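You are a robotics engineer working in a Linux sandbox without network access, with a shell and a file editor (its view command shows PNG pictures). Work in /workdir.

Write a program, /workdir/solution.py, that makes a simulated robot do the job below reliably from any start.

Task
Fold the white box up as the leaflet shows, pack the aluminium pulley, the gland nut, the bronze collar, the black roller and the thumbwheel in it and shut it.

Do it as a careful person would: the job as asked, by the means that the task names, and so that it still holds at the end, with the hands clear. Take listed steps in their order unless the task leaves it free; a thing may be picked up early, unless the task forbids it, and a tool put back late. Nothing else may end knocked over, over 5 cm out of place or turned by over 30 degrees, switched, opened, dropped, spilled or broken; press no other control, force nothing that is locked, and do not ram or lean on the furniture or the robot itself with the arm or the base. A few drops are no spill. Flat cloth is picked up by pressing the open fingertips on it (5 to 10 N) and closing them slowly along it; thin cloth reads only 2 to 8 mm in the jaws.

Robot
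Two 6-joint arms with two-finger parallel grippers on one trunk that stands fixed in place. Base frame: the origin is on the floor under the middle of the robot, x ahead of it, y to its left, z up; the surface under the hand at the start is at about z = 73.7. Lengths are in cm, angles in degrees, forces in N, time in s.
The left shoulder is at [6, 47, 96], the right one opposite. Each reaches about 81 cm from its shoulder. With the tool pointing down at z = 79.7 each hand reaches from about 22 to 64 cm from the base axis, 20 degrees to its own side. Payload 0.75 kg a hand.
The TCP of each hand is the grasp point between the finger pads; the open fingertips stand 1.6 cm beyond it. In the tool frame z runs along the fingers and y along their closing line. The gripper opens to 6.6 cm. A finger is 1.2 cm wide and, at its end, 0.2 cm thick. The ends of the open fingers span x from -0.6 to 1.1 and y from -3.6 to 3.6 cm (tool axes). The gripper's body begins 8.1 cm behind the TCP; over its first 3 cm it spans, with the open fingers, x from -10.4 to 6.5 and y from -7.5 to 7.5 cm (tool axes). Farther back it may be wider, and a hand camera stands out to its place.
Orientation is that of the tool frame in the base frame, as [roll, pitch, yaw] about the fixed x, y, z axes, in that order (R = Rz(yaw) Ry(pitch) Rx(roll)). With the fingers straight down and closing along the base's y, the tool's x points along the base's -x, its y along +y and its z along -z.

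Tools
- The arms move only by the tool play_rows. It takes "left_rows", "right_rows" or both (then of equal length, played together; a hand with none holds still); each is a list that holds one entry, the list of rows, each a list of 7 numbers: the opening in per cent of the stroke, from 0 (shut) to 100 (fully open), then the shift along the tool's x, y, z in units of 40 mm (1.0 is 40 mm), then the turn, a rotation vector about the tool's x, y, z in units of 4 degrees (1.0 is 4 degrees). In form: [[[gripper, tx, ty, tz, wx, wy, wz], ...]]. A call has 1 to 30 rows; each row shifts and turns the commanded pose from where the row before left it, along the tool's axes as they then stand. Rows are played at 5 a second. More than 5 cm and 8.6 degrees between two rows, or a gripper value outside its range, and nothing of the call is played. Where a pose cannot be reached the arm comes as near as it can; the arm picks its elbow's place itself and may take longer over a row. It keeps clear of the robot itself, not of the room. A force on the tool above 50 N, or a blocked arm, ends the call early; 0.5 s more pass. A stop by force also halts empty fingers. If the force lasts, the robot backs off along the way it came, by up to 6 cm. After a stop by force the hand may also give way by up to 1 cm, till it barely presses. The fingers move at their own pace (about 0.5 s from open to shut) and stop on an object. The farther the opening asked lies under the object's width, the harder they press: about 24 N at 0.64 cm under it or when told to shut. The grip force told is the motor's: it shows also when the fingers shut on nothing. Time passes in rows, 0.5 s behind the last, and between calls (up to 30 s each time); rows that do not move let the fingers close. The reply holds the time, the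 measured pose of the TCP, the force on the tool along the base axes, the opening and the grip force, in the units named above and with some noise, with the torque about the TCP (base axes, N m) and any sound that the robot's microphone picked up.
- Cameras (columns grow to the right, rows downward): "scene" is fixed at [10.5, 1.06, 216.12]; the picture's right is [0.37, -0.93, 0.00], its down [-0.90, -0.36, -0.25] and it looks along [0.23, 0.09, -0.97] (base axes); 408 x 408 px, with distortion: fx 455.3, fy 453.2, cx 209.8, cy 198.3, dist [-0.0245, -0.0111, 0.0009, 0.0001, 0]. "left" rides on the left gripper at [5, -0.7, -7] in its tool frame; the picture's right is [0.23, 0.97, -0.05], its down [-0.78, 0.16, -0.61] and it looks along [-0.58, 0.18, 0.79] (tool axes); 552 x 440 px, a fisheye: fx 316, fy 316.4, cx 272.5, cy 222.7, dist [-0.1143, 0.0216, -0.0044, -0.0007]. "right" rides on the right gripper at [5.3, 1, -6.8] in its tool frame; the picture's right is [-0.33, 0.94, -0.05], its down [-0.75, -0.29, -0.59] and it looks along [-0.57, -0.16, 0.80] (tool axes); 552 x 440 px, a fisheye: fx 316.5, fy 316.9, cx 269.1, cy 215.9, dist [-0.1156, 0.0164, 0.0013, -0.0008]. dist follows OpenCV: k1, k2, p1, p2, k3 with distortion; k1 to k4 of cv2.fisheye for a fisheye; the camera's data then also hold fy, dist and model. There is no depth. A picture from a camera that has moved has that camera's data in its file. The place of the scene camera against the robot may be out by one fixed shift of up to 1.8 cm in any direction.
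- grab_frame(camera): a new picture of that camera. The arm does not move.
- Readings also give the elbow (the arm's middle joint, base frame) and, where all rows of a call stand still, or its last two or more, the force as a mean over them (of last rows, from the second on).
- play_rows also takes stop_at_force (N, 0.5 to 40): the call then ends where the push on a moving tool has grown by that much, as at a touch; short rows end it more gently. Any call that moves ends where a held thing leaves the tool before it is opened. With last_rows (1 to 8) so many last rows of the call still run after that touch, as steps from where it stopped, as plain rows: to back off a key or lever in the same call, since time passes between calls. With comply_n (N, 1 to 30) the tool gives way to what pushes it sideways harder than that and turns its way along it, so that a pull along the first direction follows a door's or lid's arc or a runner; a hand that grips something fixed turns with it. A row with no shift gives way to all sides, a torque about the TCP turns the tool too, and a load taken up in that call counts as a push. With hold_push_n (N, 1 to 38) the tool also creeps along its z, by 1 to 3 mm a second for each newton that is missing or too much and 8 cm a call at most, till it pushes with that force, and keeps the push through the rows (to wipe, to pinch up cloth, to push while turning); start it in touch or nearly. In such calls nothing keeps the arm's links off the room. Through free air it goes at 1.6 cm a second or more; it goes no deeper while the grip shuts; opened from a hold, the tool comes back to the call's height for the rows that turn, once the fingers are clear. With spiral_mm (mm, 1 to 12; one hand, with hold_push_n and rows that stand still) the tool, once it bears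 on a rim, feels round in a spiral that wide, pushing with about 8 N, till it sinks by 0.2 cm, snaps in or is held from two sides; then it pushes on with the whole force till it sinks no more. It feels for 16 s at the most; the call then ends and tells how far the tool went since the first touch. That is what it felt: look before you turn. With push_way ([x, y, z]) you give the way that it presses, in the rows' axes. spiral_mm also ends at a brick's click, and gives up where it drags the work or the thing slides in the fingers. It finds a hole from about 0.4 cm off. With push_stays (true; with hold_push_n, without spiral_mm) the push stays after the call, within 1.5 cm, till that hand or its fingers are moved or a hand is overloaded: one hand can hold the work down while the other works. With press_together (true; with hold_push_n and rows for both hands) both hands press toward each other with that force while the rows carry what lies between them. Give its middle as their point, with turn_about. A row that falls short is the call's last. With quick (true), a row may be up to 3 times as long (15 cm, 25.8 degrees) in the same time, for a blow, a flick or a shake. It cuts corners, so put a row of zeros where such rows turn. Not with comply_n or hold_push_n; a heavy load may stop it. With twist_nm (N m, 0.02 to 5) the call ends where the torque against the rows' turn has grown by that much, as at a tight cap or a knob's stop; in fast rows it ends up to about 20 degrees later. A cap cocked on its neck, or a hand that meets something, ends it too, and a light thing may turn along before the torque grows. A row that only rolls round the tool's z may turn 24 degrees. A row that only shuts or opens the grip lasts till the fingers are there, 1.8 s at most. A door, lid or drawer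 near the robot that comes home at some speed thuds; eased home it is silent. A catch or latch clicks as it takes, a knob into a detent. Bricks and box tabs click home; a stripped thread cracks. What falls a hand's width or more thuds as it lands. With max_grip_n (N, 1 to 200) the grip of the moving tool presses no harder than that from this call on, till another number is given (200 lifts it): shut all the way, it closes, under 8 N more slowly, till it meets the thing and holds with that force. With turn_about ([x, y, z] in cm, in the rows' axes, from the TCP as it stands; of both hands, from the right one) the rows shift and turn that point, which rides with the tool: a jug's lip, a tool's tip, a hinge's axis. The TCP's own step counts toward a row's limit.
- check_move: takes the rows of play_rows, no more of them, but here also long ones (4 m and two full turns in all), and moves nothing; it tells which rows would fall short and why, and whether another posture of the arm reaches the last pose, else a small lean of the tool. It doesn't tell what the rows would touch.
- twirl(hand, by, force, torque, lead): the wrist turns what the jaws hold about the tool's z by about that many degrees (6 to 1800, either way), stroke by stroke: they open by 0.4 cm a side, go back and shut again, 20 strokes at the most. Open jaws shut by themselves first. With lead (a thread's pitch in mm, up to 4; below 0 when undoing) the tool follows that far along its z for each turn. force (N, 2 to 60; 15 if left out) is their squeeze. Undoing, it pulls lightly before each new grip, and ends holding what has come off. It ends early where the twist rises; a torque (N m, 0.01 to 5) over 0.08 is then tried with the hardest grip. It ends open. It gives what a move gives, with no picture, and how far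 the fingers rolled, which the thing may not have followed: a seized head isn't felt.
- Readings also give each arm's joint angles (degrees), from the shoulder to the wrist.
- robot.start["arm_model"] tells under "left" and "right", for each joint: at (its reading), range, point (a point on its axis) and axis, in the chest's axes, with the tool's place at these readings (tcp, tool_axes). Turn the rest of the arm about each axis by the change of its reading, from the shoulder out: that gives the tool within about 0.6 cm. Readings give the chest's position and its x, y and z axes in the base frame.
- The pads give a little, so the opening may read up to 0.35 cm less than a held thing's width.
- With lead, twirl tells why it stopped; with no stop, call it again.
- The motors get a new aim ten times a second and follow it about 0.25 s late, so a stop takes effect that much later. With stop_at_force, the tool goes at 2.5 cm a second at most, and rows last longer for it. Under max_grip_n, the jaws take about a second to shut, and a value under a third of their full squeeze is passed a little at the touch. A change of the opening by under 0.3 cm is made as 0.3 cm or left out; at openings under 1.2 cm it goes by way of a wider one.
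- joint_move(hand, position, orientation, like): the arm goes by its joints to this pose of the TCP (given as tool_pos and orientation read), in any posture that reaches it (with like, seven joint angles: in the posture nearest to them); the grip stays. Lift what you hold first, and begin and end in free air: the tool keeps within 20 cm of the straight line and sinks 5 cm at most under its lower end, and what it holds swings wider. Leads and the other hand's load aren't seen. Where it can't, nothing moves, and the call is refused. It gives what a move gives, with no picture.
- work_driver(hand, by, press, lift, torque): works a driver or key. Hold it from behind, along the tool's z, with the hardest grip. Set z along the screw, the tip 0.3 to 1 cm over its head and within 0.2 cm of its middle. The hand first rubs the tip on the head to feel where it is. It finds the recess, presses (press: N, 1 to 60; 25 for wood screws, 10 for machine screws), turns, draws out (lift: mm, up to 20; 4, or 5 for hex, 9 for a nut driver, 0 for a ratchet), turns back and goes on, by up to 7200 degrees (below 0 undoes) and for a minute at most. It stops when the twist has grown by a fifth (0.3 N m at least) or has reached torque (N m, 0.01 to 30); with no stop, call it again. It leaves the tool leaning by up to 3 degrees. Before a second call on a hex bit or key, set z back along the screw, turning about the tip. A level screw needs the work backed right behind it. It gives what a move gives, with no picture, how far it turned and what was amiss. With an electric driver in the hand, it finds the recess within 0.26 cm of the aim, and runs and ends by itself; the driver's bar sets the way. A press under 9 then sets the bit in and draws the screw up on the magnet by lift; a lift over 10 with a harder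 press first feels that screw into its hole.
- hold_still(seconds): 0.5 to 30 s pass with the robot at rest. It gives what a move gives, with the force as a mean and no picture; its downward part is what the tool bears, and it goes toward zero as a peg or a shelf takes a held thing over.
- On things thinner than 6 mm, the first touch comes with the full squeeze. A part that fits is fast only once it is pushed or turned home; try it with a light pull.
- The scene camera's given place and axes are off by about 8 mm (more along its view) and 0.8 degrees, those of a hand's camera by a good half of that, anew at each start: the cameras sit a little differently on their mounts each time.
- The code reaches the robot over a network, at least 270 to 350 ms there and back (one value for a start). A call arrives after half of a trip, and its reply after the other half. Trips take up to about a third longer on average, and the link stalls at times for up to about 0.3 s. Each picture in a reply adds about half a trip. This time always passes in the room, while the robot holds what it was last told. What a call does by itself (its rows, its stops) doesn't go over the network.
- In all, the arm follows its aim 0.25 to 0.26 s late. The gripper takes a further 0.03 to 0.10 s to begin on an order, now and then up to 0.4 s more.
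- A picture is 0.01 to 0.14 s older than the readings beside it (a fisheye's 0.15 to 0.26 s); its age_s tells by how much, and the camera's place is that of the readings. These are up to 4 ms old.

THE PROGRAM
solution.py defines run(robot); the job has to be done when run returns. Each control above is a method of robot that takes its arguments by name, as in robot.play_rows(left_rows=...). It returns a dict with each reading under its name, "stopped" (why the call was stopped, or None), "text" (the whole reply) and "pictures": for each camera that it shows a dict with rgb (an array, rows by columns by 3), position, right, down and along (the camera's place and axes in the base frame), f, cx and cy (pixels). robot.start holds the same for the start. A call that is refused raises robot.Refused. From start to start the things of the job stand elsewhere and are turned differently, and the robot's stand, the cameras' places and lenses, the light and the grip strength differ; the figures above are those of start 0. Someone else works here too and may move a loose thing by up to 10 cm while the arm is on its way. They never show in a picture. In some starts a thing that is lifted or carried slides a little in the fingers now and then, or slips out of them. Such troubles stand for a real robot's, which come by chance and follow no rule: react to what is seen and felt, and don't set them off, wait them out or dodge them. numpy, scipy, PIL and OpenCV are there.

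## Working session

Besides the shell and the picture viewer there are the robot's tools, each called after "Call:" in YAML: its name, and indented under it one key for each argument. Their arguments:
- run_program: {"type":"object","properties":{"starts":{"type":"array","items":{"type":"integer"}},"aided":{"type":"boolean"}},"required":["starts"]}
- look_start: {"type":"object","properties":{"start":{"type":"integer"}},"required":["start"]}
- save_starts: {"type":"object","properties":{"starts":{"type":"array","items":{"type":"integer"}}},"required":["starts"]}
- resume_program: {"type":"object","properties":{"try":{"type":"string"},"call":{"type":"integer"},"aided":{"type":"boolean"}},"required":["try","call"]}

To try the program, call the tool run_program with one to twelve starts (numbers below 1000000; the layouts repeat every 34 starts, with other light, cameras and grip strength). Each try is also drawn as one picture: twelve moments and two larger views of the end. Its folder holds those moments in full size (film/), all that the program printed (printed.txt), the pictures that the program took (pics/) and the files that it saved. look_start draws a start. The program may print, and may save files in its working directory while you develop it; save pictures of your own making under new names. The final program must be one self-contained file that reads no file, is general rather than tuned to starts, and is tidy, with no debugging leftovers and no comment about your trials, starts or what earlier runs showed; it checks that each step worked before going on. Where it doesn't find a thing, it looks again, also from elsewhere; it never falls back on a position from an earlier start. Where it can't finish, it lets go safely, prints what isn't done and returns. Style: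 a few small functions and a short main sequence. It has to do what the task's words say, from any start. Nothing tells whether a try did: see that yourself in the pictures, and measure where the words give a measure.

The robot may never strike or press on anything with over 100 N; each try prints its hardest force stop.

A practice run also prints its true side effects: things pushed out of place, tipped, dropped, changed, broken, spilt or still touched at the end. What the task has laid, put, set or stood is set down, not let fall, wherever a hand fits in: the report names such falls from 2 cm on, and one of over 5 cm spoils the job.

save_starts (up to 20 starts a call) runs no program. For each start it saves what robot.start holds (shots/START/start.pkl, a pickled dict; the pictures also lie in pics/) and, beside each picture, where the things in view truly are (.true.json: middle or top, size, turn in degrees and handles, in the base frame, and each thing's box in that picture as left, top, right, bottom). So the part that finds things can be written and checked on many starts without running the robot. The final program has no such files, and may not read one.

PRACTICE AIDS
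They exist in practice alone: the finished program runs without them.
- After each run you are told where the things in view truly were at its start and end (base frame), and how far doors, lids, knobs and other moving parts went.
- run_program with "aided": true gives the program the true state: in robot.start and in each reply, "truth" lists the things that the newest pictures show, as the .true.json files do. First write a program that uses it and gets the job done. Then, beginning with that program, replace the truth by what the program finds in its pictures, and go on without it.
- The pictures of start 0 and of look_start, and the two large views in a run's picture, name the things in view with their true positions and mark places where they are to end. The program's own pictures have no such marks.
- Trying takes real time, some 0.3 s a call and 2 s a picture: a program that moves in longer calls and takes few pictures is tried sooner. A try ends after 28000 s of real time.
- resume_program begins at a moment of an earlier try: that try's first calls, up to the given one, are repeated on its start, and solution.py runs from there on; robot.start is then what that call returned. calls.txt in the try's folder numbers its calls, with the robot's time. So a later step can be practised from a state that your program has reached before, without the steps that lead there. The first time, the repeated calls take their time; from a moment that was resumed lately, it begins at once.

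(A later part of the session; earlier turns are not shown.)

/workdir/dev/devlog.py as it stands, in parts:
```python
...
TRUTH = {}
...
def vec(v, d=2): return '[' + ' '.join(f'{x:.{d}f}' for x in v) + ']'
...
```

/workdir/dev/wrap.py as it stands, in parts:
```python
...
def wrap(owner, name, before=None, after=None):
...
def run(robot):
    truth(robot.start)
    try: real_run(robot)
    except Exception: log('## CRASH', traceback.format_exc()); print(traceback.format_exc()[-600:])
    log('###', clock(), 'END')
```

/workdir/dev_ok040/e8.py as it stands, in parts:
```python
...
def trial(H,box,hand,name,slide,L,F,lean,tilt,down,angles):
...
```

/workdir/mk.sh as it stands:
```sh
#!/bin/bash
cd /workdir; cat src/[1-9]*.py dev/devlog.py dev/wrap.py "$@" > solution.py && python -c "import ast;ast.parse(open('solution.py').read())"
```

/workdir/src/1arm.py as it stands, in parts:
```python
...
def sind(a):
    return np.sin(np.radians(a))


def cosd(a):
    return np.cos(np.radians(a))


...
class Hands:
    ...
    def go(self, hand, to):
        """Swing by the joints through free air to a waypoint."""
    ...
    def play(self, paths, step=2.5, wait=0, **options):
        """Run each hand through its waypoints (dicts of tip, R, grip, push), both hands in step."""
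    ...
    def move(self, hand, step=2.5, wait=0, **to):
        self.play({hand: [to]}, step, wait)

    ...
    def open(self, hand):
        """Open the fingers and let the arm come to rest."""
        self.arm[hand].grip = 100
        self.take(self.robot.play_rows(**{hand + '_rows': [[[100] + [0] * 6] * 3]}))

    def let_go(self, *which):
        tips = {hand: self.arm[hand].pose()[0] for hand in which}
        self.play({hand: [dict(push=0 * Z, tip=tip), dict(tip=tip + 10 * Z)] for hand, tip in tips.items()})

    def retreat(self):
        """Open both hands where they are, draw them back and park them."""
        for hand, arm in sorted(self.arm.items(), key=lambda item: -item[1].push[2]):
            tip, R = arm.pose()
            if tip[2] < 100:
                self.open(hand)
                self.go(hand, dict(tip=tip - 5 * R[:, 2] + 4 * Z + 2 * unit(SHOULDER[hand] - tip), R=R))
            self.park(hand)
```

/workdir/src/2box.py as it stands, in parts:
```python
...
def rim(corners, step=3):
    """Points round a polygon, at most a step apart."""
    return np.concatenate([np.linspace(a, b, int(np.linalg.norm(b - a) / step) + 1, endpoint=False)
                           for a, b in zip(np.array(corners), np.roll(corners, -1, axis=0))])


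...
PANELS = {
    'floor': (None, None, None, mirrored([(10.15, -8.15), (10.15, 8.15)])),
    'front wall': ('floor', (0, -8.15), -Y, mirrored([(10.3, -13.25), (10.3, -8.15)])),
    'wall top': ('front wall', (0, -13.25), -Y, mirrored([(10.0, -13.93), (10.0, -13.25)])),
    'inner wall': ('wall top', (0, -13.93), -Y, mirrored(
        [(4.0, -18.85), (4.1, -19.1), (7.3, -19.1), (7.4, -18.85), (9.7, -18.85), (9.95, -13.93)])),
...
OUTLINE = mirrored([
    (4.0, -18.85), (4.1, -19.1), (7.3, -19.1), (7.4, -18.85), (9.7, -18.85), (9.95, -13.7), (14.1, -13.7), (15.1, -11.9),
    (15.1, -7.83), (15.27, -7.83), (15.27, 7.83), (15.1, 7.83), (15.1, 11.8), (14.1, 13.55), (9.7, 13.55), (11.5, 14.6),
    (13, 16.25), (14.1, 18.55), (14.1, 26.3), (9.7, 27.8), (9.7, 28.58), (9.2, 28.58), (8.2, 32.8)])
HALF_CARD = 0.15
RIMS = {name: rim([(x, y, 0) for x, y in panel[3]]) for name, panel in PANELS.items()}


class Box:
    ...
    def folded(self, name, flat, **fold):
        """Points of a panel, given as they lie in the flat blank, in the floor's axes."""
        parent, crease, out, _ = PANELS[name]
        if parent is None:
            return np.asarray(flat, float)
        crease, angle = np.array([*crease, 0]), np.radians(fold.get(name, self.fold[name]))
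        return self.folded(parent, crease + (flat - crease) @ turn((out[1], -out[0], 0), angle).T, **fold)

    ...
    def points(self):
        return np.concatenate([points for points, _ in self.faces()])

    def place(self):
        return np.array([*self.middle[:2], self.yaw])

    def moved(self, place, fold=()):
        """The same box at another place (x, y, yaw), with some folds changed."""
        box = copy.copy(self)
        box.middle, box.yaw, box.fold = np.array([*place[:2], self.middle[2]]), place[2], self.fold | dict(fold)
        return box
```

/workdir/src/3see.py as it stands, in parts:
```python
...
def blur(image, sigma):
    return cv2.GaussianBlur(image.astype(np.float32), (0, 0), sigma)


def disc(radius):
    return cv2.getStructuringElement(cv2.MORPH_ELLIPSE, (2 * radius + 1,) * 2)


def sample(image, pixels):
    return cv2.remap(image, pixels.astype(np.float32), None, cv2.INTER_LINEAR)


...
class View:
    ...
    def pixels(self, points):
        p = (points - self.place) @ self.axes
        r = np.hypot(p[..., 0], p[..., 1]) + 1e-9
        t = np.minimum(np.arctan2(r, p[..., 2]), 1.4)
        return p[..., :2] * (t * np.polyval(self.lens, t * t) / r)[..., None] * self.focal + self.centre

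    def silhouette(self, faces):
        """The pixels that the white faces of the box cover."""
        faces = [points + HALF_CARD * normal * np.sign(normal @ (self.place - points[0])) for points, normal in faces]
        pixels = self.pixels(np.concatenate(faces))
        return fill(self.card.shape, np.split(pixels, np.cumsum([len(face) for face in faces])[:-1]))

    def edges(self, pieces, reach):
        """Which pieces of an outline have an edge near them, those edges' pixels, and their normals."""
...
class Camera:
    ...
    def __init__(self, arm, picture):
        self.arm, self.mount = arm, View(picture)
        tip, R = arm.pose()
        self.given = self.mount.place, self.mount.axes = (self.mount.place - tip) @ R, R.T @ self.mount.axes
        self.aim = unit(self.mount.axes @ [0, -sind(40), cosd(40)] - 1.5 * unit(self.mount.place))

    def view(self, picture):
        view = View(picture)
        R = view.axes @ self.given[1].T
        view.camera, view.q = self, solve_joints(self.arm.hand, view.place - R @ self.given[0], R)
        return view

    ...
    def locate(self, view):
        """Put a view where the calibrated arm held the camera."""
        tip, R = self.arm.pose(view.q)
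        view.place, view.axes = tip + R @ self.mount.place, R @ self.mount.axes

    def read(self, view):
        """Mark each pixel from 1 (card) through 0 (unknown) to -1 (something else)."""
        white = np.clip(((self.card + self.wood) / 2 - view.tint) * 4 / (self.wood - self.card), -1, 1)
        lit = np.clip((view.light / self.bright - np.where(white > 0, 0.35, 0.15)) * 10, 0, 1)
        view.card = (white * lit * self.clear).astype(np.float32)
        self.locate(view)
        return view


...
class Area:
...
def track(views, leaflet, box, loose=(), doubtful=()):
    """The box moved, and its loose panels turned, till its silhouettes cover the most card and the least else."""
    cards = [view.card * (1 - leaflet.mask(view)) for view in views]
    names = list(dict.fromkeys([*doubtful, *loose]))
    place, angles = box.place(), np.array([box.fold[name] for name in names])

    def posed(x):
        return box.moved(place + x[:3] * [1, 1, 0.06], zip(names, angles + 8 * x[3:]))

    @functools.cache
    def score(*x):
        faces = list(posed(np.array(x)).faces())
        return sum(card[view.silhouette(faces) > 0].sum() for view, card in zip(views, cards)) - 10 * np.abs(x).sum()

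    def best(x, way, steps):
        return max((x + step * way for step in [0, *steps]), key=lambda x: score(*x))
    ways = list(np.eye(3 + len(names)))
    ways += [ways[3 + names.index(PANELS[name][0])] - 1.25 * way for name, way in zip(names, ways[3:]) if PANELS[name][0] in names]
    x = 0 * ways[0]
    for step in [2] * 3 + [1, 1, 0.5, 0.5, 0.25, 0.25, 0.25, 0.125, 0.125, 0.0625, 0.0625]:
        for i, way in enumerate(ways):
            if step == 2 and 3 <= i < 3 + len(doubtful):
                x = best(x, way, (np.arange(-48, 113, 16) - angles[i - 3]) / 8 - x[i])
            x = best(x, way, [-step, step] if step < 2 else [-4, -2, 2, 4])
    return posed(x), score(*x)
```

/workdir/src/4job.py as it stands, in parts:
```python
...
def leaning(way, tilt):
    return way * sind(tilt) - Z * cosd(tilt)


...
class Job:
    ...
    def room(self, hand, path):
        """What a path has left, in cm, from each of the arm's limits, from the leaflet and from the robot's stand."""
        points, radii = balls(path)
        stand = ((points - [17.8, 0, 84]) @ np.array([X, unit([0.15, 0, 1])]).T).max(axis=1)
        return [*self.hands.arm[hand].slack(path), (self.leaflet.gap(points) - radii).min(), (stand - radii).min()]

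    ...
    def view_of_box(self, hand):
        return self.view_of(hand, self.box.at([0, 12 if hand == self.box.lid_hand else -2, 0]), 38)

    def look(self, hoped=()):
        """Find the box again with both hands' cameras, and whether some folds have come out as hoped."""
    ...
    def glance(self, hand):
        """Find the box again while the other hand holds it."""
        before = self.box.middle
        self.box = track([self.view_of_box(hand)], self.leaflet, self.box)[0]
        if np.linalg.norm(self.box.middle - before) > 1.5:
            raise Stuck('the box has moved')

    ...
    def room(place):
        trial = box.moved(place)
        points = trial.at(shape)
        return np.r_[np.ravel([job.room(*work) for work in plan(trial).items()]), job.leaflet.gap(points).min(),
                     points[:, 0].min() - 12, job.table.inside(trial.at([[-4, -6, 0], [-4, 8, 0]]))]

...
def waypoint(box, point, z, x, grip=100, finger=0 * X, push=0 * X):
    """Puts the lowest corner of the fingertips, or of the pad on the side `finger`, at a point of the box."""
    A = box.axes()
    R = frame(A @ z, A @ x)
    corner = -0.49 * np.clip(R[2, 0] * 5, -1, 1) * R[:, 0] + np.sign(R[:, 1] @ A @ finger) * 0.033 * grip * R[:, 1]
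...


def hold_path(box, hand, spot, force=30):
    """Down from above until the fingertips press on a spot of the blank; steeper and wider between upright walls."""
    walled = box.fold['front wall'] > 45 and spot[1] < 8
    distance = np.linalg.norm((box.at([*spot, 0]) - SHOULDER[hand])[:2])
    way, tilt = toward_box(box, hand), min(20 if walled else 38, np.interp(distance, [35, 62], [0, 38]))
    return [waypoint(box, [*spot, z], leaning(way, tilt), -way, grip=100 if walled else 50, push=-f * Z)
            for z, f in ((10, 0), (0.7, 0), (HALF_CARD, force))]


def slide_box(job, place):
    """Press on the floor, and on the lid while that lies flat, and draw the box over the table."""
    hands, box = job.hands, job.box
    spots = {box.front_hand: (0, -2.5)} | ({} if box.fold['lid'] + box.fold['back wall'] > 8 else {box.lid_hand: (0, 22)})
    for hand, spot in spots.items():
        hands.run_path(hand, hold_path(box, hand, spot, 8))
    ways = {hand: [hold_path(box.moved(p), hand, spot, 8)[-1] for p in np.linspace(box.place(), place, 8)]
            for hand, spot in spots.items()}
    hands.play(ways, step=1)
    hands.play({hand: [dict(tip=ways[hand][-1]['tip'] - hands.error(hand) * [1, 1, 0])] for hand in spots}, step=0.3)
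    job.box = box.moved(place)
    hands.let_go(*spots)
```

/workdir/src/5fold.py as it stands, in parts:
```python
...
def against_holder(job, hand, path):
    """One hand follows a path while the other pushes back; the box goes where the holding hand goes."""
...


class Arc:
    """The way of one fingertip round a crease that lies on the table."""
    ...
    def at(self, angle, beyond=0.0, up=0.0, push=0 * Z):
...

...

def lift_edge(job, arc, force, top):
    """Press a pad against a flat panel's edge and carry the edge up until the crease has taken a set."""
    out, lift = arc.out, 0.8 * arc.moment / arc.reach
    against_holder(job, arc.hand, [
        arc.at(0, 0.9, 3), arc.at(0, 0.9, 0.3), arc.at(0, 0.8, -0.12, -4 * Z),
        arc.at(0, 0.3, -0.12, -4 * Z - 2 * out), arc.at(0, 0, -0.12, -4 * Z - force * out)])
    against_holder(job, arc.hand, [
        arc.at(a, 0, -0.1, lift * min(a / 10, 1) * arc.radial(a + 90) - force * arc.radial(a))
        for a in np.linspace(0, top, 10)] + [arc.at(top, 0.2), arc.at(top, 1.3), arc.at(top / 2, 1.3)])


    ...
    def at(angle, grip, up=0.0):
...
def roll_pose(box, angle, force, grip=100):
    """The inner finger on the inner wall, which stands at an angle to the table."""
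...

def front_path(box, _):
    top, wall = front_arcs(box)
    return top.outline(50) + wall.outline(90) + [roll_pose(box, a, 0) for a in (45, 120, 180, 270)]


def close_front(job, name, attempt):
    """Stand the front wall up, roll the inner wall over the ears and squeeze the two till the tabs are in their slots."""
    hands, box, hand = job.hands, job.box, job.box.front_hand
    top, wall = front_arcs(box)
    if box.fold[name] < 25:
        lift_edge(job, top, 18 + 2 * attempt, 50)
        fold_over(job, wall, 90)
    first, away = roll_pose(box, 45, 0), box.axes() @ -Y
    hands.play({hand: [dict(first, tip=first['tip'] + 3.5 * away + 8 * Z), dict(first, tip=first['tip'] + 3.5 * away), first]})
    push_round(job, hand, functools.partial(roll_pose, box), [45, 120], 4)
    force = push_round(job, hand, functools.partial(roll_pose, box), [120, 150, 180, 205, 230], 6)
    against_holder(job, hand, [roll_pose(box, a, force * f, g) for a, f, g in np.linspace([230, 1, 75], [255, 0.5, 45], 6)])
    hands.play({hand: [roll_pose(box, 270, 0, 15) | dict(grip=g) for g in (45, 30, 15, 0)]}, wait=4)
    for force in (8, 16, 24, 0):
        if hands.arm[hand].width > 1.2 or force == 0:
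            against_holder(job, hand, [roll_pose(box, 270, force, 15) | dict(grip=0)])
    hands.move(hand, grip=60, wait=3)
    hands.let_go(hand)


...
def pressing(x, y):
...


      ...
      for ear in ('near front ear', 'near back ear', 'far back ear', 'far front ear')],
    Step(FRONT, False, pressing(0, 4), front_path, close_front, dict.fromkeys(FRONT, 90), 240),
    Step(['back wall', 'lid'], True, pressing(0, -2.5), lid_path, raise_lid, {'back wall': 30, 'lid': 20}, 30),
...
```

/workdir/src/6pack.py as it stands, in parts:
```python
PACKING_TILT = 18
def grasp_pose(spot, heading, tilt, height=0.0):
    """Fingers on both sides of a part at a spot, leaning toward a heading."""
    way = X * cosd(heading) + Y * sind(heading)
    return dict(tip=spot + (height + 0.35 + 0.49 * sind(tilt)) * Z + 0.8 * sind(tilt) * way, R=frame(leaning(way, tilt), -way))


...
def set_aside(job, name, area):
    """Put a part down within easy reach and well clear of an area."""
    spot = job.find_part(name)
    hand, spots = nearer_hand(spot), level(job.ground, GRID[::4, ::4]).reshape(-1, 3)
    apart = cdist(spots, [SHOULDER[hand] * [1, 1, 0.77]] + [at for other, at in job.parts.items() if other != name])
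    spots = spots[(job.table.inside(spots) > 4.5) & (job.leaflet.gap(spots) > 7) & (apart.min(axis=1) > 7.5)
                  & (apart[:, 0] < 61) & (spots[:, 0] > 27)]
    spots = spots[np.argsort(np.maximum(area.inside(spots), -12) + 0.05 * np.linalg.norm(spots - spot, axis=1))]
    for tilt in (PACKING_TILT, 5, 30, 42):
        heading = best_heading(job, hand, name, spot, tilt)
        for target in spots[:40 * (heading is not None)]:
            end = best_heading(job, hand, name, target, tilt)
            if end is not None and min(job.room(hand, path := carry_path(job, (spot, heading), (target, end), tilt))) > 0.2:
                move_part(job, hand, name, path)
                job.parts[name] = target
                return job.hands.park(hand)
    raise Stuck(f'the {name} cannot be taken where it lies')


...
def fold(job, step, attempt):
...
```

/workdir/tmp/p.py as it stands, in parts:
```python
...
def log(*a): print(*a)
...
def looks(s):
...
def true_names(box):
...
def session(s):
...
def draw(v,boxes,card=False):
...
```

```bash
cd /workdir
cat > tmp/ed.py <<'EOF'
import re
def sub(f,a,b):
    s=open('/workdir/'+f).read(); assert s.count(a)==1,(f,s.count(a),a[:60]); open('/workdir/'+f,'w').write(s.replace(a,b))
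def redef(f,name,new):
    s=open('/workdir/'+f).read(); m=re.search(r'^( *)(def|class) '+name+r'\b.*?\n(?=\n*(?:\Z|(?!\1 ) *\S))',s,re.M|re.S); assert m,name
    open('/workdir/'+f,'w').write(s[:m.start()]+(new.strip('\n')+'\n' if new else '')+(s[m.end():] if new else s[m.end():].lstrip('\n')))
EOF
python - <<'EOF'
exec(open('/workdir/tmp/ed.py').read())
redef('src/4job.py','slide_box','')
s=open('src/4job.py').read().rstrip('\n')+'\n'; open('src/4job.py','w').write(s)
sub('src/4job.py',"np.interp(distance, [35, 62], [0, 38])","np.interp(distance, [35, 54], [0, 38])")
sub('src/4job.py',"walled = box.fold['front wall'] > 45 and spot[1] < 8","walled = box.fold['front wall'] > 45 and hand == box.front_hand")
sub('src/5fold.py','''def lift_edge(''','''def grips(box):
    """Ways to take hold of the box: by an upright side, or, while it is flat, by its ends between both hands."""
    ways = [{box.front_hand: [waypoint(box, [PANELS[side][1][0], -4, z], leaning(Y, tilt), -Y, grip)
                              for z, grip in [(12, 100)] + [(3, 100)] * 3 + [(3, 0)] * 3]}
            for side in ('near side', 'far side') if box.fold[side] > 70 for tilt in (15, 33)]
    ends = Arc(box, box.front_hand, 'front wall', 0, 10.7, 12), Arc(box, box.lid_hand, 'lid', 0, 19.54, 12)
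    return ways or [{arc.hand: [arc.at(0, 1.2, 9), arc.at(0, 1.2, 0.3), arc.at(0, 1, -0.12, -3 * Z),
                                arc.at(0, 0, -0.12, -3 * Z - 6 * arc.out)] for arc in ends}]


def slide_box(job, place):
    boxes = [job.box.moved(p) for p in np.linspace(job.box.place(), place, 6)]
    way = max(zip(*map(grips, boxes)), key=lambda way: np.min([job.room(*work) for paths in way for work in paths.items()]))
    log('   grip room', np.min([job.room(*work) for paths in way for work in paths.items()], axis=0))  # dev
    for hand, path in way[0].items():
        job.hands.go(hand, path[0])
    job.hands.play(way[0])
    job.hands.play({hand: [paths[hand][-1] for paths in way] for hand in way[0]}, step=1)
    job.box = boxes[-1]
    job.hands.play({hand: path[::-1] for hand, path in way[-1].items()})


def lift_edge(''')
sub('src/5fold.py','''    hands.play({hand: [roll_pose(box, 270, 0, 15) | dict(grip=g) for g in (45, 30, 15, 0)]}, wait=4)
    for force in (8, 16, 24, 0):
        if hands.arm[hand].width > 1.2 or force == 0:
            against_holder(job, hand, [roll_pose(box, 270, force, 15) | dict(grip=0)])
    hands.move(hand, grip=60, wait=3)
    hands.let_go(hand)
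''','''    hands.play({hand: [latch_pose(box, grip, 1.4) for grip in (45, 30, 15, 0)]}, wait=4)
    for force in (8, 16, 24):
        if hands.arm[hand].width > 1.2:
            against_holder(job, hand, [latch_pose(box, 0, 1.4, force)])
    against_holder(job, hand, [latch_pose(box, 0, 1.4, 18)] + [latch_pose(box, 30, 1.4, 18)] * 4)
    against_holder(job, hand, [latch_pose(box, 30, 0.5, 18, 10)] * 3)
    against_holder(job, hand, [latch_pose(box, 30, 0.5)])
    hands.play({hand: [waypoint(box, [0, y, z], -Z, -X, 45) for y, z in ((-8, 0.8), (-8, 1.2), (-8, 7), (-12, 9))]})
''')
sub('src/5fold.py','''def front_path(''','''def latch_pose(box, grip, height, force=0.0, down=0.0):
    """The fingers on both sides of the double front wall, the inner one pushing on it."""
    return waypoint(box, [0, -7.32 - 0.033 * max(grip, 15), height], -Z, -X, grip, push=-force * Y - down * Z)


def front_path(''')
sub('src/5fold.py',"pressing(0, 4), front_path","pressing(0, 5), front_path")
sub('src/6pack.py',"0.49 * sind(tilt)) * Z","0.49 * abs(sind(tilt))) * Z")
sub('src/6pack.py',"(PACKING_TILT, 5, 30, 42)","(PACKING_TILT, 5, 30, -10, 42, -25)")
sub('src/1arm.py','''                self.open(hand)
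                self.go(''','''                if arm.width < 3:
                    self.open(hand)
                self.go(''')
sub('src/3see.py','''        self.locate(view)
        return view
''','''        darker = 1 - view.light / cv2.morphologyEx(view.light, cv2.MORPH_CLOSE, disc(4))
        view.cut = blur(np.clip(darker / 0.15 - 0.6, 0, 1) * self.clear, 1.5)
        self.locate(view)
        return view
''')
sub('src/3see.py','"""Mark each pixel from 1 (card) through 0 (unknown) to -1 (something else)."""','"""Mark each pixel from 1 (card) through 0 (unknown) to -1 (something else), and the card\'s dark cut edges."""')
sub('src/3see.py','-sind(40), cosd(40)','-sind(35), cosd(35)')
sub('src/4job.py','else -2, 0]), 38)','else -2, 0]), 41)')
EOF
python dev/dry.py 31 33 23 14 | grep -v 'STEP\|^close 6\|tilt 18\|survey' | cut -c1-160
```

```text
===== 31
## 125 slide [42.4 -10.7 216.6] room 2.2
   grip room [ 0.38 27.65  1.2   4.54 39.55  7.68 18.41  5.99  7.77]
## 221 slide [43.8 -8.2 197.2] room 2.2
   grip room [ 1.36 30.49  1.81  6.3  36.49  5.09 31.51 15.07 19.12]
## 293 slide [43.0 -5.6 189.3] room 2.2
   grip room [ 8.76 27.1   5.69 14.54 34.03  3.49 29.95 31.76  6.06]
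## 425 slide [40.4 -7.7 184.7] room 2.2
   grip room [ 5.68 26.69  5.2  11.68 40.64 10.06 36.16 32.1   4.4 ]
## 491 slide [35.9 -2.7 195.1] room 1.6
   grip room [ 0.41 31.95  1.07  4.6  33.17  5.25 27.26 16.34 17.95]
## 694 slide [35.4 -0.8 183.7] room 2.0
   grip room [ 8.33 31.95  5.51 14.17 32.63  5.25 24.18 22.4  17.95]
## 764 slide [39.4 0.9 172.9] room 2.2
   grip room [ 2.82 32.55  2.77  8.41 32.63  7.6  22.9  18.19 19.49]
## 883 slide [35.1 -0.2 171.6] room 1.2
   grip room [ 2.82 32.7   2.77  8.41 33.07 10.47 22.48 18.19 21.14]
### 1141 END
calls 508 pics 95
===== 33
## 213 slide [42.5 0.1 4.9] room 2.2
   grip room [ 0.57 33.57  0.98  4.91 30.42  5.   22.76  5.61 18.12]
## 380 slide [39.6 2.7 10.7] room 2.2
   grip room [11.45 28.23  7.48 16.72 38.66  8.32 29.23 24.03  5.51]
## 450 slide [35.5 -1.7 2.1] room 2.2
   grip room [16.2  28.42  8.17 13.86 24.94  2.94 17.7  25.41  0.43]
## 593 slide [33.7 1.3 2.3] room 2.2
   grip room [ 7.55 32.2   4.96 13.47 32.27  8.39 22.16 12.22 18.8 ]
## 675 slide [35.3 0.1 -3.7] room 1.7
   grip room [ 7.55 32.2   4.96 13.47 32.28  7.38 23.26 13.   18.8 ]
## 750 slide [42.0 -10.9 5.9] room 2.1
   grip room [ 6.12 32.69  4.31 12.12 32.18  7.38 19.46  6.35 19.42]
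## 827 slide [37.9 -2.9 -2.0] room 2.2
   grip room [ 6.12 33.84  4.31 12.12 32.3   8.5  19.46  6.35 22.33]
## 901 slide [34.0 1.0 1.5] room 2.2
   grip room [ 7.76 32.32  5.05 13.67 32.3   8.27 22.47 10.62 18.98]
## 931 move gland nut left [23 44 74] [28 44 74] tilt 10
### 1184 END
calls 528 pics 97
===== 23
## 107 slide [34.2 -11.6 14.0] room 2.2
   grip room [ 7.17 23.46  4.66 10.74 37.25  1.87  9.13  8.78 -6.27]
## 182 slide [39.3 -7.5 29.1] room 2.2
   grip room [ 0.21 34.43  0.43  4.19 31.62  9.55 16.82 10.17 20.87]
## 255 slide [38.3 -4.4 25.6] room 2.2
   grip room [19.98 32.58  9.07 15.32 29.29  8.38 11.91 25.31  7.7 ]
## 323 slide [41.8 -3.7 9.0] room 2.2
   grip room [15.39 29.86  8.67 16.69 36.99  7.36 21.76 27.05  6.66]
## 397 move gland nut left [22 31 74] [48 50 74] tilt 30
## 415 slide [38.3 -0.3 16.4] room 2.2
   grip room [18.77 30.62  8.71 15.62 27.62  5.83 16.23 26.23  5.73]
## 485 slide [35.3 -3.4 10.6] room 2.2
   grip room [18.77 29.87  8.71 13.22 25.02  4.6  14.54 28.49  1.6 ]
## 627 slide [33.0 0.5 10.7] room 2.2
   grip room [ 6.01 32.25  4.03 12.01 32.45 10.01 20.46 14.28 19.27]
## 709 slide [34.5 -1.0 19.5] room 2.2
   grip room [ 3.13 32.25  2.52  8.81 32.69 10.01 20.72 14.86 19.27]
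## 784 slide [43.9 -4.3 9.8] room 2.2
   grip room [18.37 30.05  8.59 14.61 27.24  6.13 14.78 24.16  2.54]
## 860 slide [41.6 -0.4 6.1] room 2.2
   grip room [12.88 28.93  7.77 17.8  37.82  7.82 26.29 25.    6.81]
## 934 slide [34.0 0.1 6.9] room 2.2
   grip room [ 1.31 32.52  1.32  6.22 32.55  9.38 22.11  9.18 19.8 ]
### 1195 END
calls 533 pics 99
===== 14
## 87 slide [39.4 -0.1 192.8] room 2.2
   grip room [ 8.1  31.7   5.34 13.95 37.42  5.81 30.55 17.65 10.93]
## 183 slide [43.3 -2.6 183.0] room 2.2
   grip room [ 0.8  33.25  1.51  5.35 33.12  6.81 25.9  11.11 21.85]
## 348 slide [40.1 -5.3 176.9] room 2.2
   grip room [ 8.49 27.41  6.61 14.3  39.68  9.2  32.8  27.88  4.9 ]
## 433 slide [39.0 2.1 190.3] room 2.2
   grip room [ 8.49 27.36  6.61 14.3  39.68  6.88 32.8  29.74  2.98]
## 596 slide [39.0 -5.4 203.1] room 1.7
   grip room [ 8.29 31.62  5.61 14.13 32.48  4.96 24.29 17.11 19.53]
## 676 slide [37.5 -2.6 181.1] room 1.8
   grip room [ 4.72 31.62  3.95 10.67 33.67  4.96 25.09 15.79 19.53]
## 746 slide [40.7 1.2 171.8] room 2.2
   grip room [11.65 26.84  7.91 16.88 38.44  7.89 28.8  30.81  2.06]
## 866 slide [36.2 -0.7 172.9] room 0.4
   grip room [18.44 28.76  9.28 15.35 27.68  4.3  18.49 30.87  1.94]
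## 1004 move thumbwheel right [73 -41 75] [66 -38 75] tilt 30
## 1097 slide [38.5 0.7 169.0] room 2.1
   grip room [ 2.2  32.79  2.5   7.57 33.33 10.73 22.53 14.49 22.08]
### 1173 END
calls 521 pics 98
```

```bash
cd /workdir && python - <<'EOF'
exec(open('/workdir/tmp/ed.py').read())
redef('src/5fold.py','grips','''
def grips(box):
    """Ways to take hold of the box: by an upright side or, while it is flat, by two opposite edges between both hands."""
    def pinch(side, tilt):
        return {box.front_hand: [waypoint(box, [PANELS[side][1][0], -4, z], leaning(Y, tilt), -Y, grip)
                                 for z, grip in [(12, 100)] + [(3, 100)] * 3 + [(3, 0)] * 3]}

    def squeeze(x, front, back, tilt):
        ends = Arc(box, box.front_hand, 'front wall', x, front, 12, tilt), Arc(box, box.lid_hand, 'back wall', x, back, 12, tilt)
        return {arc.hand: [arc.at(0, 1.2, 9), arc.at(0, 1.2, 0.3), arc.at(0, 1, -0.12, -3 * Z),
                           arc.at(0, 0, -0.12, -3 * Z - 6 * arc.out)] for arc in ends}
    return ([pinch(side, tilt) for tilt in (15, 33, 45) for side in ('near side', 'far side') if box.fold[side] > 70]
            or [squeeze(*edges, tilt) for edges in ((0, 10.7, 24.65), (13.4, 5.55, 5.4), (-13.4, 5.55, 5.4)) for tilt in (0, 20)])
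''')
sub('src/5fold.py',"key=lambda way: np.min([job.room(*work) for paths in way for work in paths.items()]))","key=lambda way: np.min([job.room(*work) for paths in way for work in paths.items()], initial=2))")
sub('src/2box.py','''for name, panel in PANELS.items()}
''','''for name, panel in PANELS.items()}
CUTS = {name: points[cdist(points[:, :2], rim(OUTLINE, 0.1)).min(axis=1) < 0.1] for name in PANELS for points in [rim(RIMS[name], 0.7)]}
''')
sub('src/2box.py','''    def place(self):''','''    def cuts(self):
        """Points along the card's cut edges."""
        return self.at(np.concatenate([self.folded(name, points) for name, points in CUTS.items()]))

    def place(self):''')
sub('src/3see.py','''        faces = list(posed(np.array(x)).faces())
        return sum(card[view.silhouette(faces) > 0].sum() for view, card in zip(views, cards)) - 10 * np.abs(x).sum()
''','''        trial = posed(np.array(x))
        faces, cuts = list(trial.faces()), trial.cuts()
        return sum(card[view.silhouette(faces) > 0].sum() + 25 * sample(view.cut, view.pixels(cuts[None])).sum()
                   for view, card in zip(views, cards)) - 10 * np.abs(x).sum()
''')
sub('src/3see.py','np.arange(-48, 113, 16)','np.arange(-48, 113, 4)')
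EOF
cat > tmp/q3.py <<'EOF'
exec(open('/workdir/tmp/p.py').read())
for s in sys.argv[1:]:
    job,L=session(s); prev=job.box; E={'look':[],'glance':[]}
    class H: park=staticmethod(lambda *a:0)
    job.hands=H
    for l in L:
        if l['kind']=='part': continue
        V=list(l['views']); job.view_of_box=lambda h:V.pop(0); job.box=prev.moved(l['before'].place()); t=time.time()
        try: job.look(*l['args']) if l['kind']=='look' else job.glance(0)
        except Stuck as e: print(e)
        prev=T=l['true']; e=(job.box.place()-T.place())*[1,1,57.3]; E[l['kind']].append(e)
        bad=[f'{k}={job.box.fold[n]:.0f}/{T.fold[n]:.0f}' for n,k in true_names(T).items() if abs(job.box.fold[n]-T.fold[n])>6]
        if bad or np.any(np.abs(e)>[.35,.35,.9]): print(s,l['t'],l['kind'],vec(e,1),*bad,f'{time.time()-t:.1f}s')
    for k,e in E.items(): print(s,k,'mean',vec(np.mean(e,0)),'sd',vec(np.std(e,0)))
EOF
python tmp/q3.py 10 7 14
```

```text
10 319 look [0.1 -0.1 0.1] Ls=19/0 1.8s
10 357 look [0.1 0.0 0.0] Ls=15/0 1.4s
10 403 look [-0.1 0.1 -0.6] Ls=-12/0 1.9s
10 look mean [-0.00 0.02 -0.08] sd [0.07 0.05 0.24]
10 glance mean [-0.09 0.03 -0.24] sd [0.04 0.04 0.09]
7 318 look [0.1 0.1 -0.2] Lbe=-0/-42 1.3s
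7 445 look [0.1 -0.0 0.1] Lbe=82/51 0.9s
7 528 look [-0.1 -0.1 -0.3] Ls=90/80 0.7s
7 686 look [0.1 -0.0 0.3] Ls=171/89 T=87/47 I=89/59 2.3s
7 747 look [-0.1 0.0 -0.1] Ls=148/84 T=42/35 I=121/46 2.2s
7 806 look [-0.5 0.0 -1.2] Ls=163/81 Rs=64/72 T=50/41 2.3s
7 860 look [-0.3 -0.0 -0.9] F=8/15 T=34/46 I=88/62 2.1s
7 936 look [-0.2 -0.1 -0.4] I=73/63 1.9s
7 look mean [-0.04 -0.02 -0.15] sd [0.17 0.05 0.40]
7 glance mean [-0.01 0.03 0.08] sd [0.07 0.06 0.15]
14 look mean [-0.03 0.11 0.06] sd [0.09 0.06 0.19]
14 glance mean [0.04 0.11 -0.13] sd [0.09 0.04 0.18]
```

```bash
cd /workdir && cat > dev/cheat.py <<'EOF'
def cheat(r, job, *a): job.box.fold.update({n: TRUTH[k] * (abs(TRUTH[k]) > 1.5) for n, k in true_names(job.box).items()})
wrap(Job, 'look', None, cheat)
EOF
python dev/dry.py 23 9 13 | grep -v 'STEP\|^close 6\|tilt 18\|survey' | grep -A2 '=====\|STUCK\|END' | cut -c1-160; ./mk.sh dev/cheat.py
```

```text
===== 23
## 107 slide [34.2 -11.6 14.0] room 2.2
   grip room [ 2.66 27.96  1.97  8.2  35.07  3.51 11.99  5.37  9.72]
--
### 1195 END
calls 533 pics 99
===== 9
## 105 slide [34.2 -11.6 14.0] room 2.2
   grip room [ 2.33 28.78  1.74  7.75 35.67  3.5  14.76  0.01 13.68]
--
### 1189 END
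calls 533 pics 99
===== 13
## 107 slide [35.9 -12.1 11.6] room 1.6
   grip room [ 2.69 27.4   2.49  8.24 37.38  2.72 16.77 16.82  0.52]
--
### 1211 END
calls 542 pics 100
```

Call:
run_program:
  starts: [0,2,3,4,5,6,8,11,12,15,16,27]
  aided: true

```text
start 0: the program ran to its end; ended at 954 s after 456 calls; force stops 0; side effects: none; picture: runs/043_start0/film.png
truly, at the start (base frame, cm): white box middle [41.6, 4.1, 73.8], turned 7.0 degrees; aluminium pulley middle [50.1, -24.2, 74.6], turned -140.0 degrees; white box inside top [41.6, 4.3, 74.0], turned 7.0 degrees; gland nut middle [44.2, -33.2, 74.6], turned 104.0 degrees; bronze collar middle [39.8, 51.4, 74.7], turned -133.0 degrees; black roller middle [59.6, -29.4, 74.6], turned 151.0 degrees; thumbwheel middle [25.9, 40.6, 74.5], turned 42.0 degrees; white box back wall middle [40.3, 14.8, 73.8], turned to -0.0 degrees (shut 90.0, open 0.0); white box lid middle [39.0, 24.9, 73.8], turned to 0.0 degrees (shut 90.0, open 0.0); white box left back ear middle [27.7, 13.1, 73.8], turned to 0.0 degrees (shut 90.0, open 0.0); white box left lid wing middle [27.4, 23.8, 73.8], turned to 0.0 degrees (shut 90.0, open 0.0); white box right back ear middle [52.9, 16.3, 73.8], turned to 0.0 degrees (shut 90.0, open 0.0); white box right lid wing middle [50.6, 26.7, 73.8], turned to 0.0 degrees (shut 90.0, open 0.0); white box lid flap middle [37.8, 34.6, 73.8], turned to 0.0 degrees (shut 90.0, open 0.0); white box left side middle [29.0, 2.5, 73.8], turned to 0.0 degrees (shut 90.0, open 0.0); white box left front ear middle [30.4, -8.1, 73.8], turned to -0.0 degrees (shut 90.0, open 0.0)
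truly, at the end (base frame, cm): white box middle [37.6, -0.8, 73.8], turned -6.0 degrees; aluminium pulley middle [50.1, -24.2, 74.6], turned -140.0 degrees; white box inside top [37.6, -0.7, 74.0], turned -6.0 degrees; gland nut middle [44.2, -33.2, 74.6], turned 104.0 degrees; bronze collar middle [39.8, 51.4, 74.7], turned -133.0 degrees; black roller middle [59.6, -29.4, 74.6], turned 151.0 degrees; thumbwheel middle [27.6, 54.1, 74.5], turned 122.0 degrees; white box lid flap middle [40.6, 29.7, 73.8], turned to 0.2 degrees (shut 90.0, open 0.0); white box left lid wing middle [28.1, 21.5, 73.8], turned to 0.1 degrees (shut 90.0, open 0.0); white box lid middle [39.6, 20.0, 73.8], turned to -0.1 degrees (shut 90.0, open 0.0); white box wall top middle [36.3, -13.8, 75.2], turned to 99.0 degrees (shut 90.0, open 0.0)
truly, parts that move: white box back wall turns from 90 (shut) to 0 (open) degrees: -0 at the start, -1.6 to 0.1 on the way, 0 at the end; white box lid turns from 90 (shut) to 0 (open) degrees: 0 at the start, -0.1 to 1.7 on the way, -0.1 at the end; white box left back ear turns from 90 (shut) to 0 (open) degrees: 0 at the start, -72.2 to 158.4 on the way, 84.4 at the end; white box left lid wing turns from 90 (shut) to 0 (open) degrees: 0 at the start, 0 to 0.1 on the way, 0.1 at the end; white box right back ear turns from 90 (shut) to 0 (open) degrees: 0 at the start, -72.1 to 157.6 on the way, 83.9 at the end; white box right lid wing turns from 90 (shut) to 0 (open) degrees: 0 at the start, 0 to 0.1 on the way, 0.1 at the end; white box lid flap turns from 90 (shut) to 0 (open) degrees: 0 at the start, 0 to 0.2 on the way, 0.2 at the end; white box left side turns from 90 (shut) to 0 (open) degrees: 0 at the start, 0 to 159.5 on the way, 71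 at the end
Not done: the inner wall does not stay folded.

start 2: the program ran to its end; ended at 917 s after 447 calls; force stops 4, the hardest at 67 N; side effects: none; picture: runs/043_start2/film.png
truly, at the start (base frame, cm): white box middle [43.5, -9.0, 73.6], turned 3.0 degrees; aluminium pulley middle [35.1, 35.2, 74.3], turned -86.0 degrees; white box inside top [43.5, -8.8, 73.7], turned 3.0 degrees; gland nut middle [46.6, -33.7, 74.3], turned 94.0 degrees; bronze collar middle [60.1, 27.3, 74.4], turned 71.0 degrees; black roller middle [39.0, -37.5, 74.3], turned 106.0 degrees; thumbwheel middle [32.3, -27.4, 74.3], turned 126.0 degrees; white box left front ear middle [31.5, -20.5, 73.6], turned to -0.0 degrees (shut 90.0, open 0.0); white box wall top middle [44.3, -22.6, 73.6], turned to -0.0 degrees (shut 90.0, open 0.0); white box front wall middle [44.1, -19.7, 73.6], turned to -0.0 degrees (shut 90.0, open 0.0); white box inner wall middle [44.5, -25.4, 73.6], turned to -0.0 degrees (shut 90.0, open 0.0); white box left side middle [30.8, -9.7, 73.6], turned to 0.0 degrees (shut 90.0, open 0.0); white box left back ear middle [30.2, 0.9, 73.6], turned to 0.0 degrees (shut 90.0, open 0.0); white box left lid wing middle [30.6, 11.5, 73.6], turned to 0.0 degrees (shut 90.0, open 0.0); white box right front ear middle [56.8, -19.0, 73.6], turned to -0.0 degrees (shut 90.0, open 0.0); white box back wall middle [42.9, 1.7, 73.6], turned to -0.0 degrees (shut 90.0, open 0.0)
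truly, at the end (base frame, cm): white box middle [31.6, 1.2, 73.6], turned 10.0 degrees; aluminium pulley middle [51.5, 46.5, 74.3], turned -35.0 degrees; white box inside top [31.5, 1.3, 73.7], turned 10.0 degrees; gland nut middle [46.4, -41.7, 74.3], turned 20.0 degrees; bronze collar middle [60.1, 27.3, 74.4], turned 71.0 degrees; black roller middle [39.0, -37.5, 74.3], turned 106.0 degrees; thumbwheel middle [34.0, -43.9, 74.3], turned 81.0 degrees; white box lid flap middle [26.3, 31.4, 73.7], turned to 2.6 degrees (shut 90.0, open 0.0); white box lid middle [28.0, 21.8, 73.6], turned to -0.0 degrees (shut 90.0, open 0.0); white box right lid wing middle [39.4, 24.1, 73.6], turned to 0.2 degrees (shut 90.0, open 0.0); white box left lid wing middle [16.4, 20.1, 73.6], turned to 0.1 degrees (shut 90.0, open 0.0)
truly, parts that move: white box left front ear turns from 90 (shut) to 0 (open) degrees: -0 at the start, -74.4 to 159.5 on the way, 89.6 at the end; white box wall top turns from 90 (shut) to 0 (open) degrees: -0 at the start, -0.2 to 96.4 on the way, 80.6 at the end; white box front wall turns from 90 (shut) to 0 (open) degrees: -0 at the start, -1.8 to 90.6 on the way, 89.5 at the end; white box inner wall turns from 90 (shut) to 0 (open) degrees: -0 at the start, -0 to 109.9 on the way, 98.5 at the end; white box left side turns from 90 (shut) to 0 (open) degrees: 0 at the start, 0 to 160 on the way, 89.6 at the end; white box left back ear turns from 90 (shut) to 0 (open) degrees: 0 at the start, -74.4 to 161.1 on the way, 86.1 at the end; white box left lid wing turns from 90 (shut) to 0 (open) degrees: 0 at the start, 0 to 0.1 on the way, 0.1 at the end; white box right front ear turns from 90 (shut) to 0 (open) degrees: -0 at the start, -74.6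 to 160.5 on the way, 89.6 at the end
Not done: the lid does not stay folded.

start 3: the program ran to its end; ended at 1212 s after 597 calls; force stops 0; side effects: sample box is still touched; picture: runs/043_start3/film.png
truly, at the start (base frame, cm): white box middle [43.1, -11.1, 74.4], turned -12.0 degrees; aluminium pulley middle [46.3, -41.5, 75.2], turned 131.0 degrees; white box inside top [43.1, -11.0, 74.6], turned -12.0 degrees; gland nut middle [39.3, -45.7, 75.2], turned -118.0 degrees; bronze collar middle [65.8, -35.8, 75.3], turned -6.0 degrees; black roller middle [36.2, 22.5, 75.2], turned 140.0 degrees; thumbwheel middle [52.8, 24.6, 75.1], turned 123.0 degrees; white box inner wall middle [39.8, -27.3, 74.4], turned to -0.0 degrees (shut 90.0, open 0.0); white box wall top middle [40.4, -24.5, 74.4], turned to -0.0 degrees (shut 90.0, open 0.0); white box right front ear middle [53.4, -24.2, 74.4], turned to -0.0 degrees (shut 90.0, open 0.0); white box front wall middle [41.0, -21.7, 74.4], turned to -0.0 degrees (shut 90.0, open 0.0); white box left back ear middle [32.8, 1.9, 74.4], turned to 0.0 degrees (shut 90.0, open 0.0); white box left lid wing middle [35.9, 12.0, 74.4], turned to 0.0 degrees (shut 90.0, open 0.0); white box back wall middle [45.3, -0.6, 74.4], turned to -0.0 degrees (shut 90.0, open 0.0); white box left side middle [30.6, -8.6, 74.4], turned to 0.0 degrees (shut 90.0, open 0.0); white box lid middle [47.3, 9.4, 74.4], turned to 0.0 degrees (shut 90.0, open 0.0)
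truly, at the end (base frame, cm): white box middle [24.6, -32.3, 81.6], turned -73.0 degrees; aluminium pulley middle [46.3, -41.6, 75.2], turned 129.0 degrees; white box inside top [24.8, -32.3, 81.7], turned -73.0 degrees; gland nut middle [39.3, -45.7, 75.2], turned -118.0 degrees; bronze collar middle [65.8, -35.8, 75.3], turned -6.0 degrees; black roller middle [59.6, 44.6, 75.2], turned -169.0 degrees; thumbwheel middle [62.1, 32.5, 75.1], turned 178.0 degrees; white box inner wall middle [17.8, -35.1, 89.3], turned to 64.8 degrees (shut 90.0, open 0.0); white box right front ear middle [20.0, -41.8, 85.6], turned to 84.9 degrees (shut 90.0, open 0.0); white box right side middle [28.3, -42.1, 83.2], turned to 86.8 degrees (shut 90.0, open 0.0); white box wall top middle [15.3, -35.8, 88.5], turned to 39.0 degrees (shut 90.0, open 0.0); white box front wall middle [16.2, -35.3, 85.9], turned to 51.9 degrees (shut 90.0, open 0.0); white box right back ear middle [35.0, -36.9, 81.6], turned to 84.2 degrees (shut 90.0, open 0.0); white box left front ear middle [15.7, -27.7, 86.7], turned to 85.5 degrees (shut 90.0, open 0.0); white box left side middle [22.2, -22.5, 84.8], turned to 86.5 degrees (shut 90.0, open 0.0); white box back wall middle [34.5, -29.0, 79.0], turned to 1.9 degrees (shut 90.0, open 0.0)
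truly, parts that move: white box inner wall turns from 90 (shut) to 0 (open) degrees: -0 at the start, -0 to 113.6 on the way, 64.8 at the end; white box wall top turns from 90 (shut) to 0 (open) degrees: -0 at the start, -0.3 to 69.7 on the way, 39 at the end; white box right front ear turns from 90 (shut) to 0 (open) degrees: -0 at the start, -78.3 to 157.5 on the way, 84.9 at the end; white box front wall turns from 90 (shut) to 0 (open) degrees: -0 at the start, -1.9 to 90.8 on the way, 51.9 at the end; white box left back ear turns from 90 (shut) to 0 (open) degrees: 0 at the start, -76.1 to 161.3 on the way, 84 at the end; white box left lid wing turns from 90 (shut) to 0 (open) degrees: 0 at the start, -1.3 to 0.1 on the way, -1.2 at the end; white box back wall turns from 90 (shut) to 0 (open) degrees: -0 at the start, -5.8 to 2 on the way, 1.9 at the end; white box left side turns from 90 (shut) to 0 (open) degrees: 0 at the start, 0 to 160.5 on the way, 86.5 at the end
solution.py:79: RuntimeWarning: invalid value encountered in arccos
  lift = np.arccos((upper ** 2 + d ** 2 - FOREARM ** 2) / (2 * upper * d))
solution.py:80: RuntimeWarning: invalid value encountered in arccos
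  elbow = np.pi - np.arccos((upper ** 2 + FOREARM ** 2 - d ** 2) / (2 * upper * FOREARM))
Not done: the lid does not stay folded.

start 4: the program ran to its end; ended at 1022 s after 490 calls; force stops 0; side effects: none; picture: runs/043_start4/film.png
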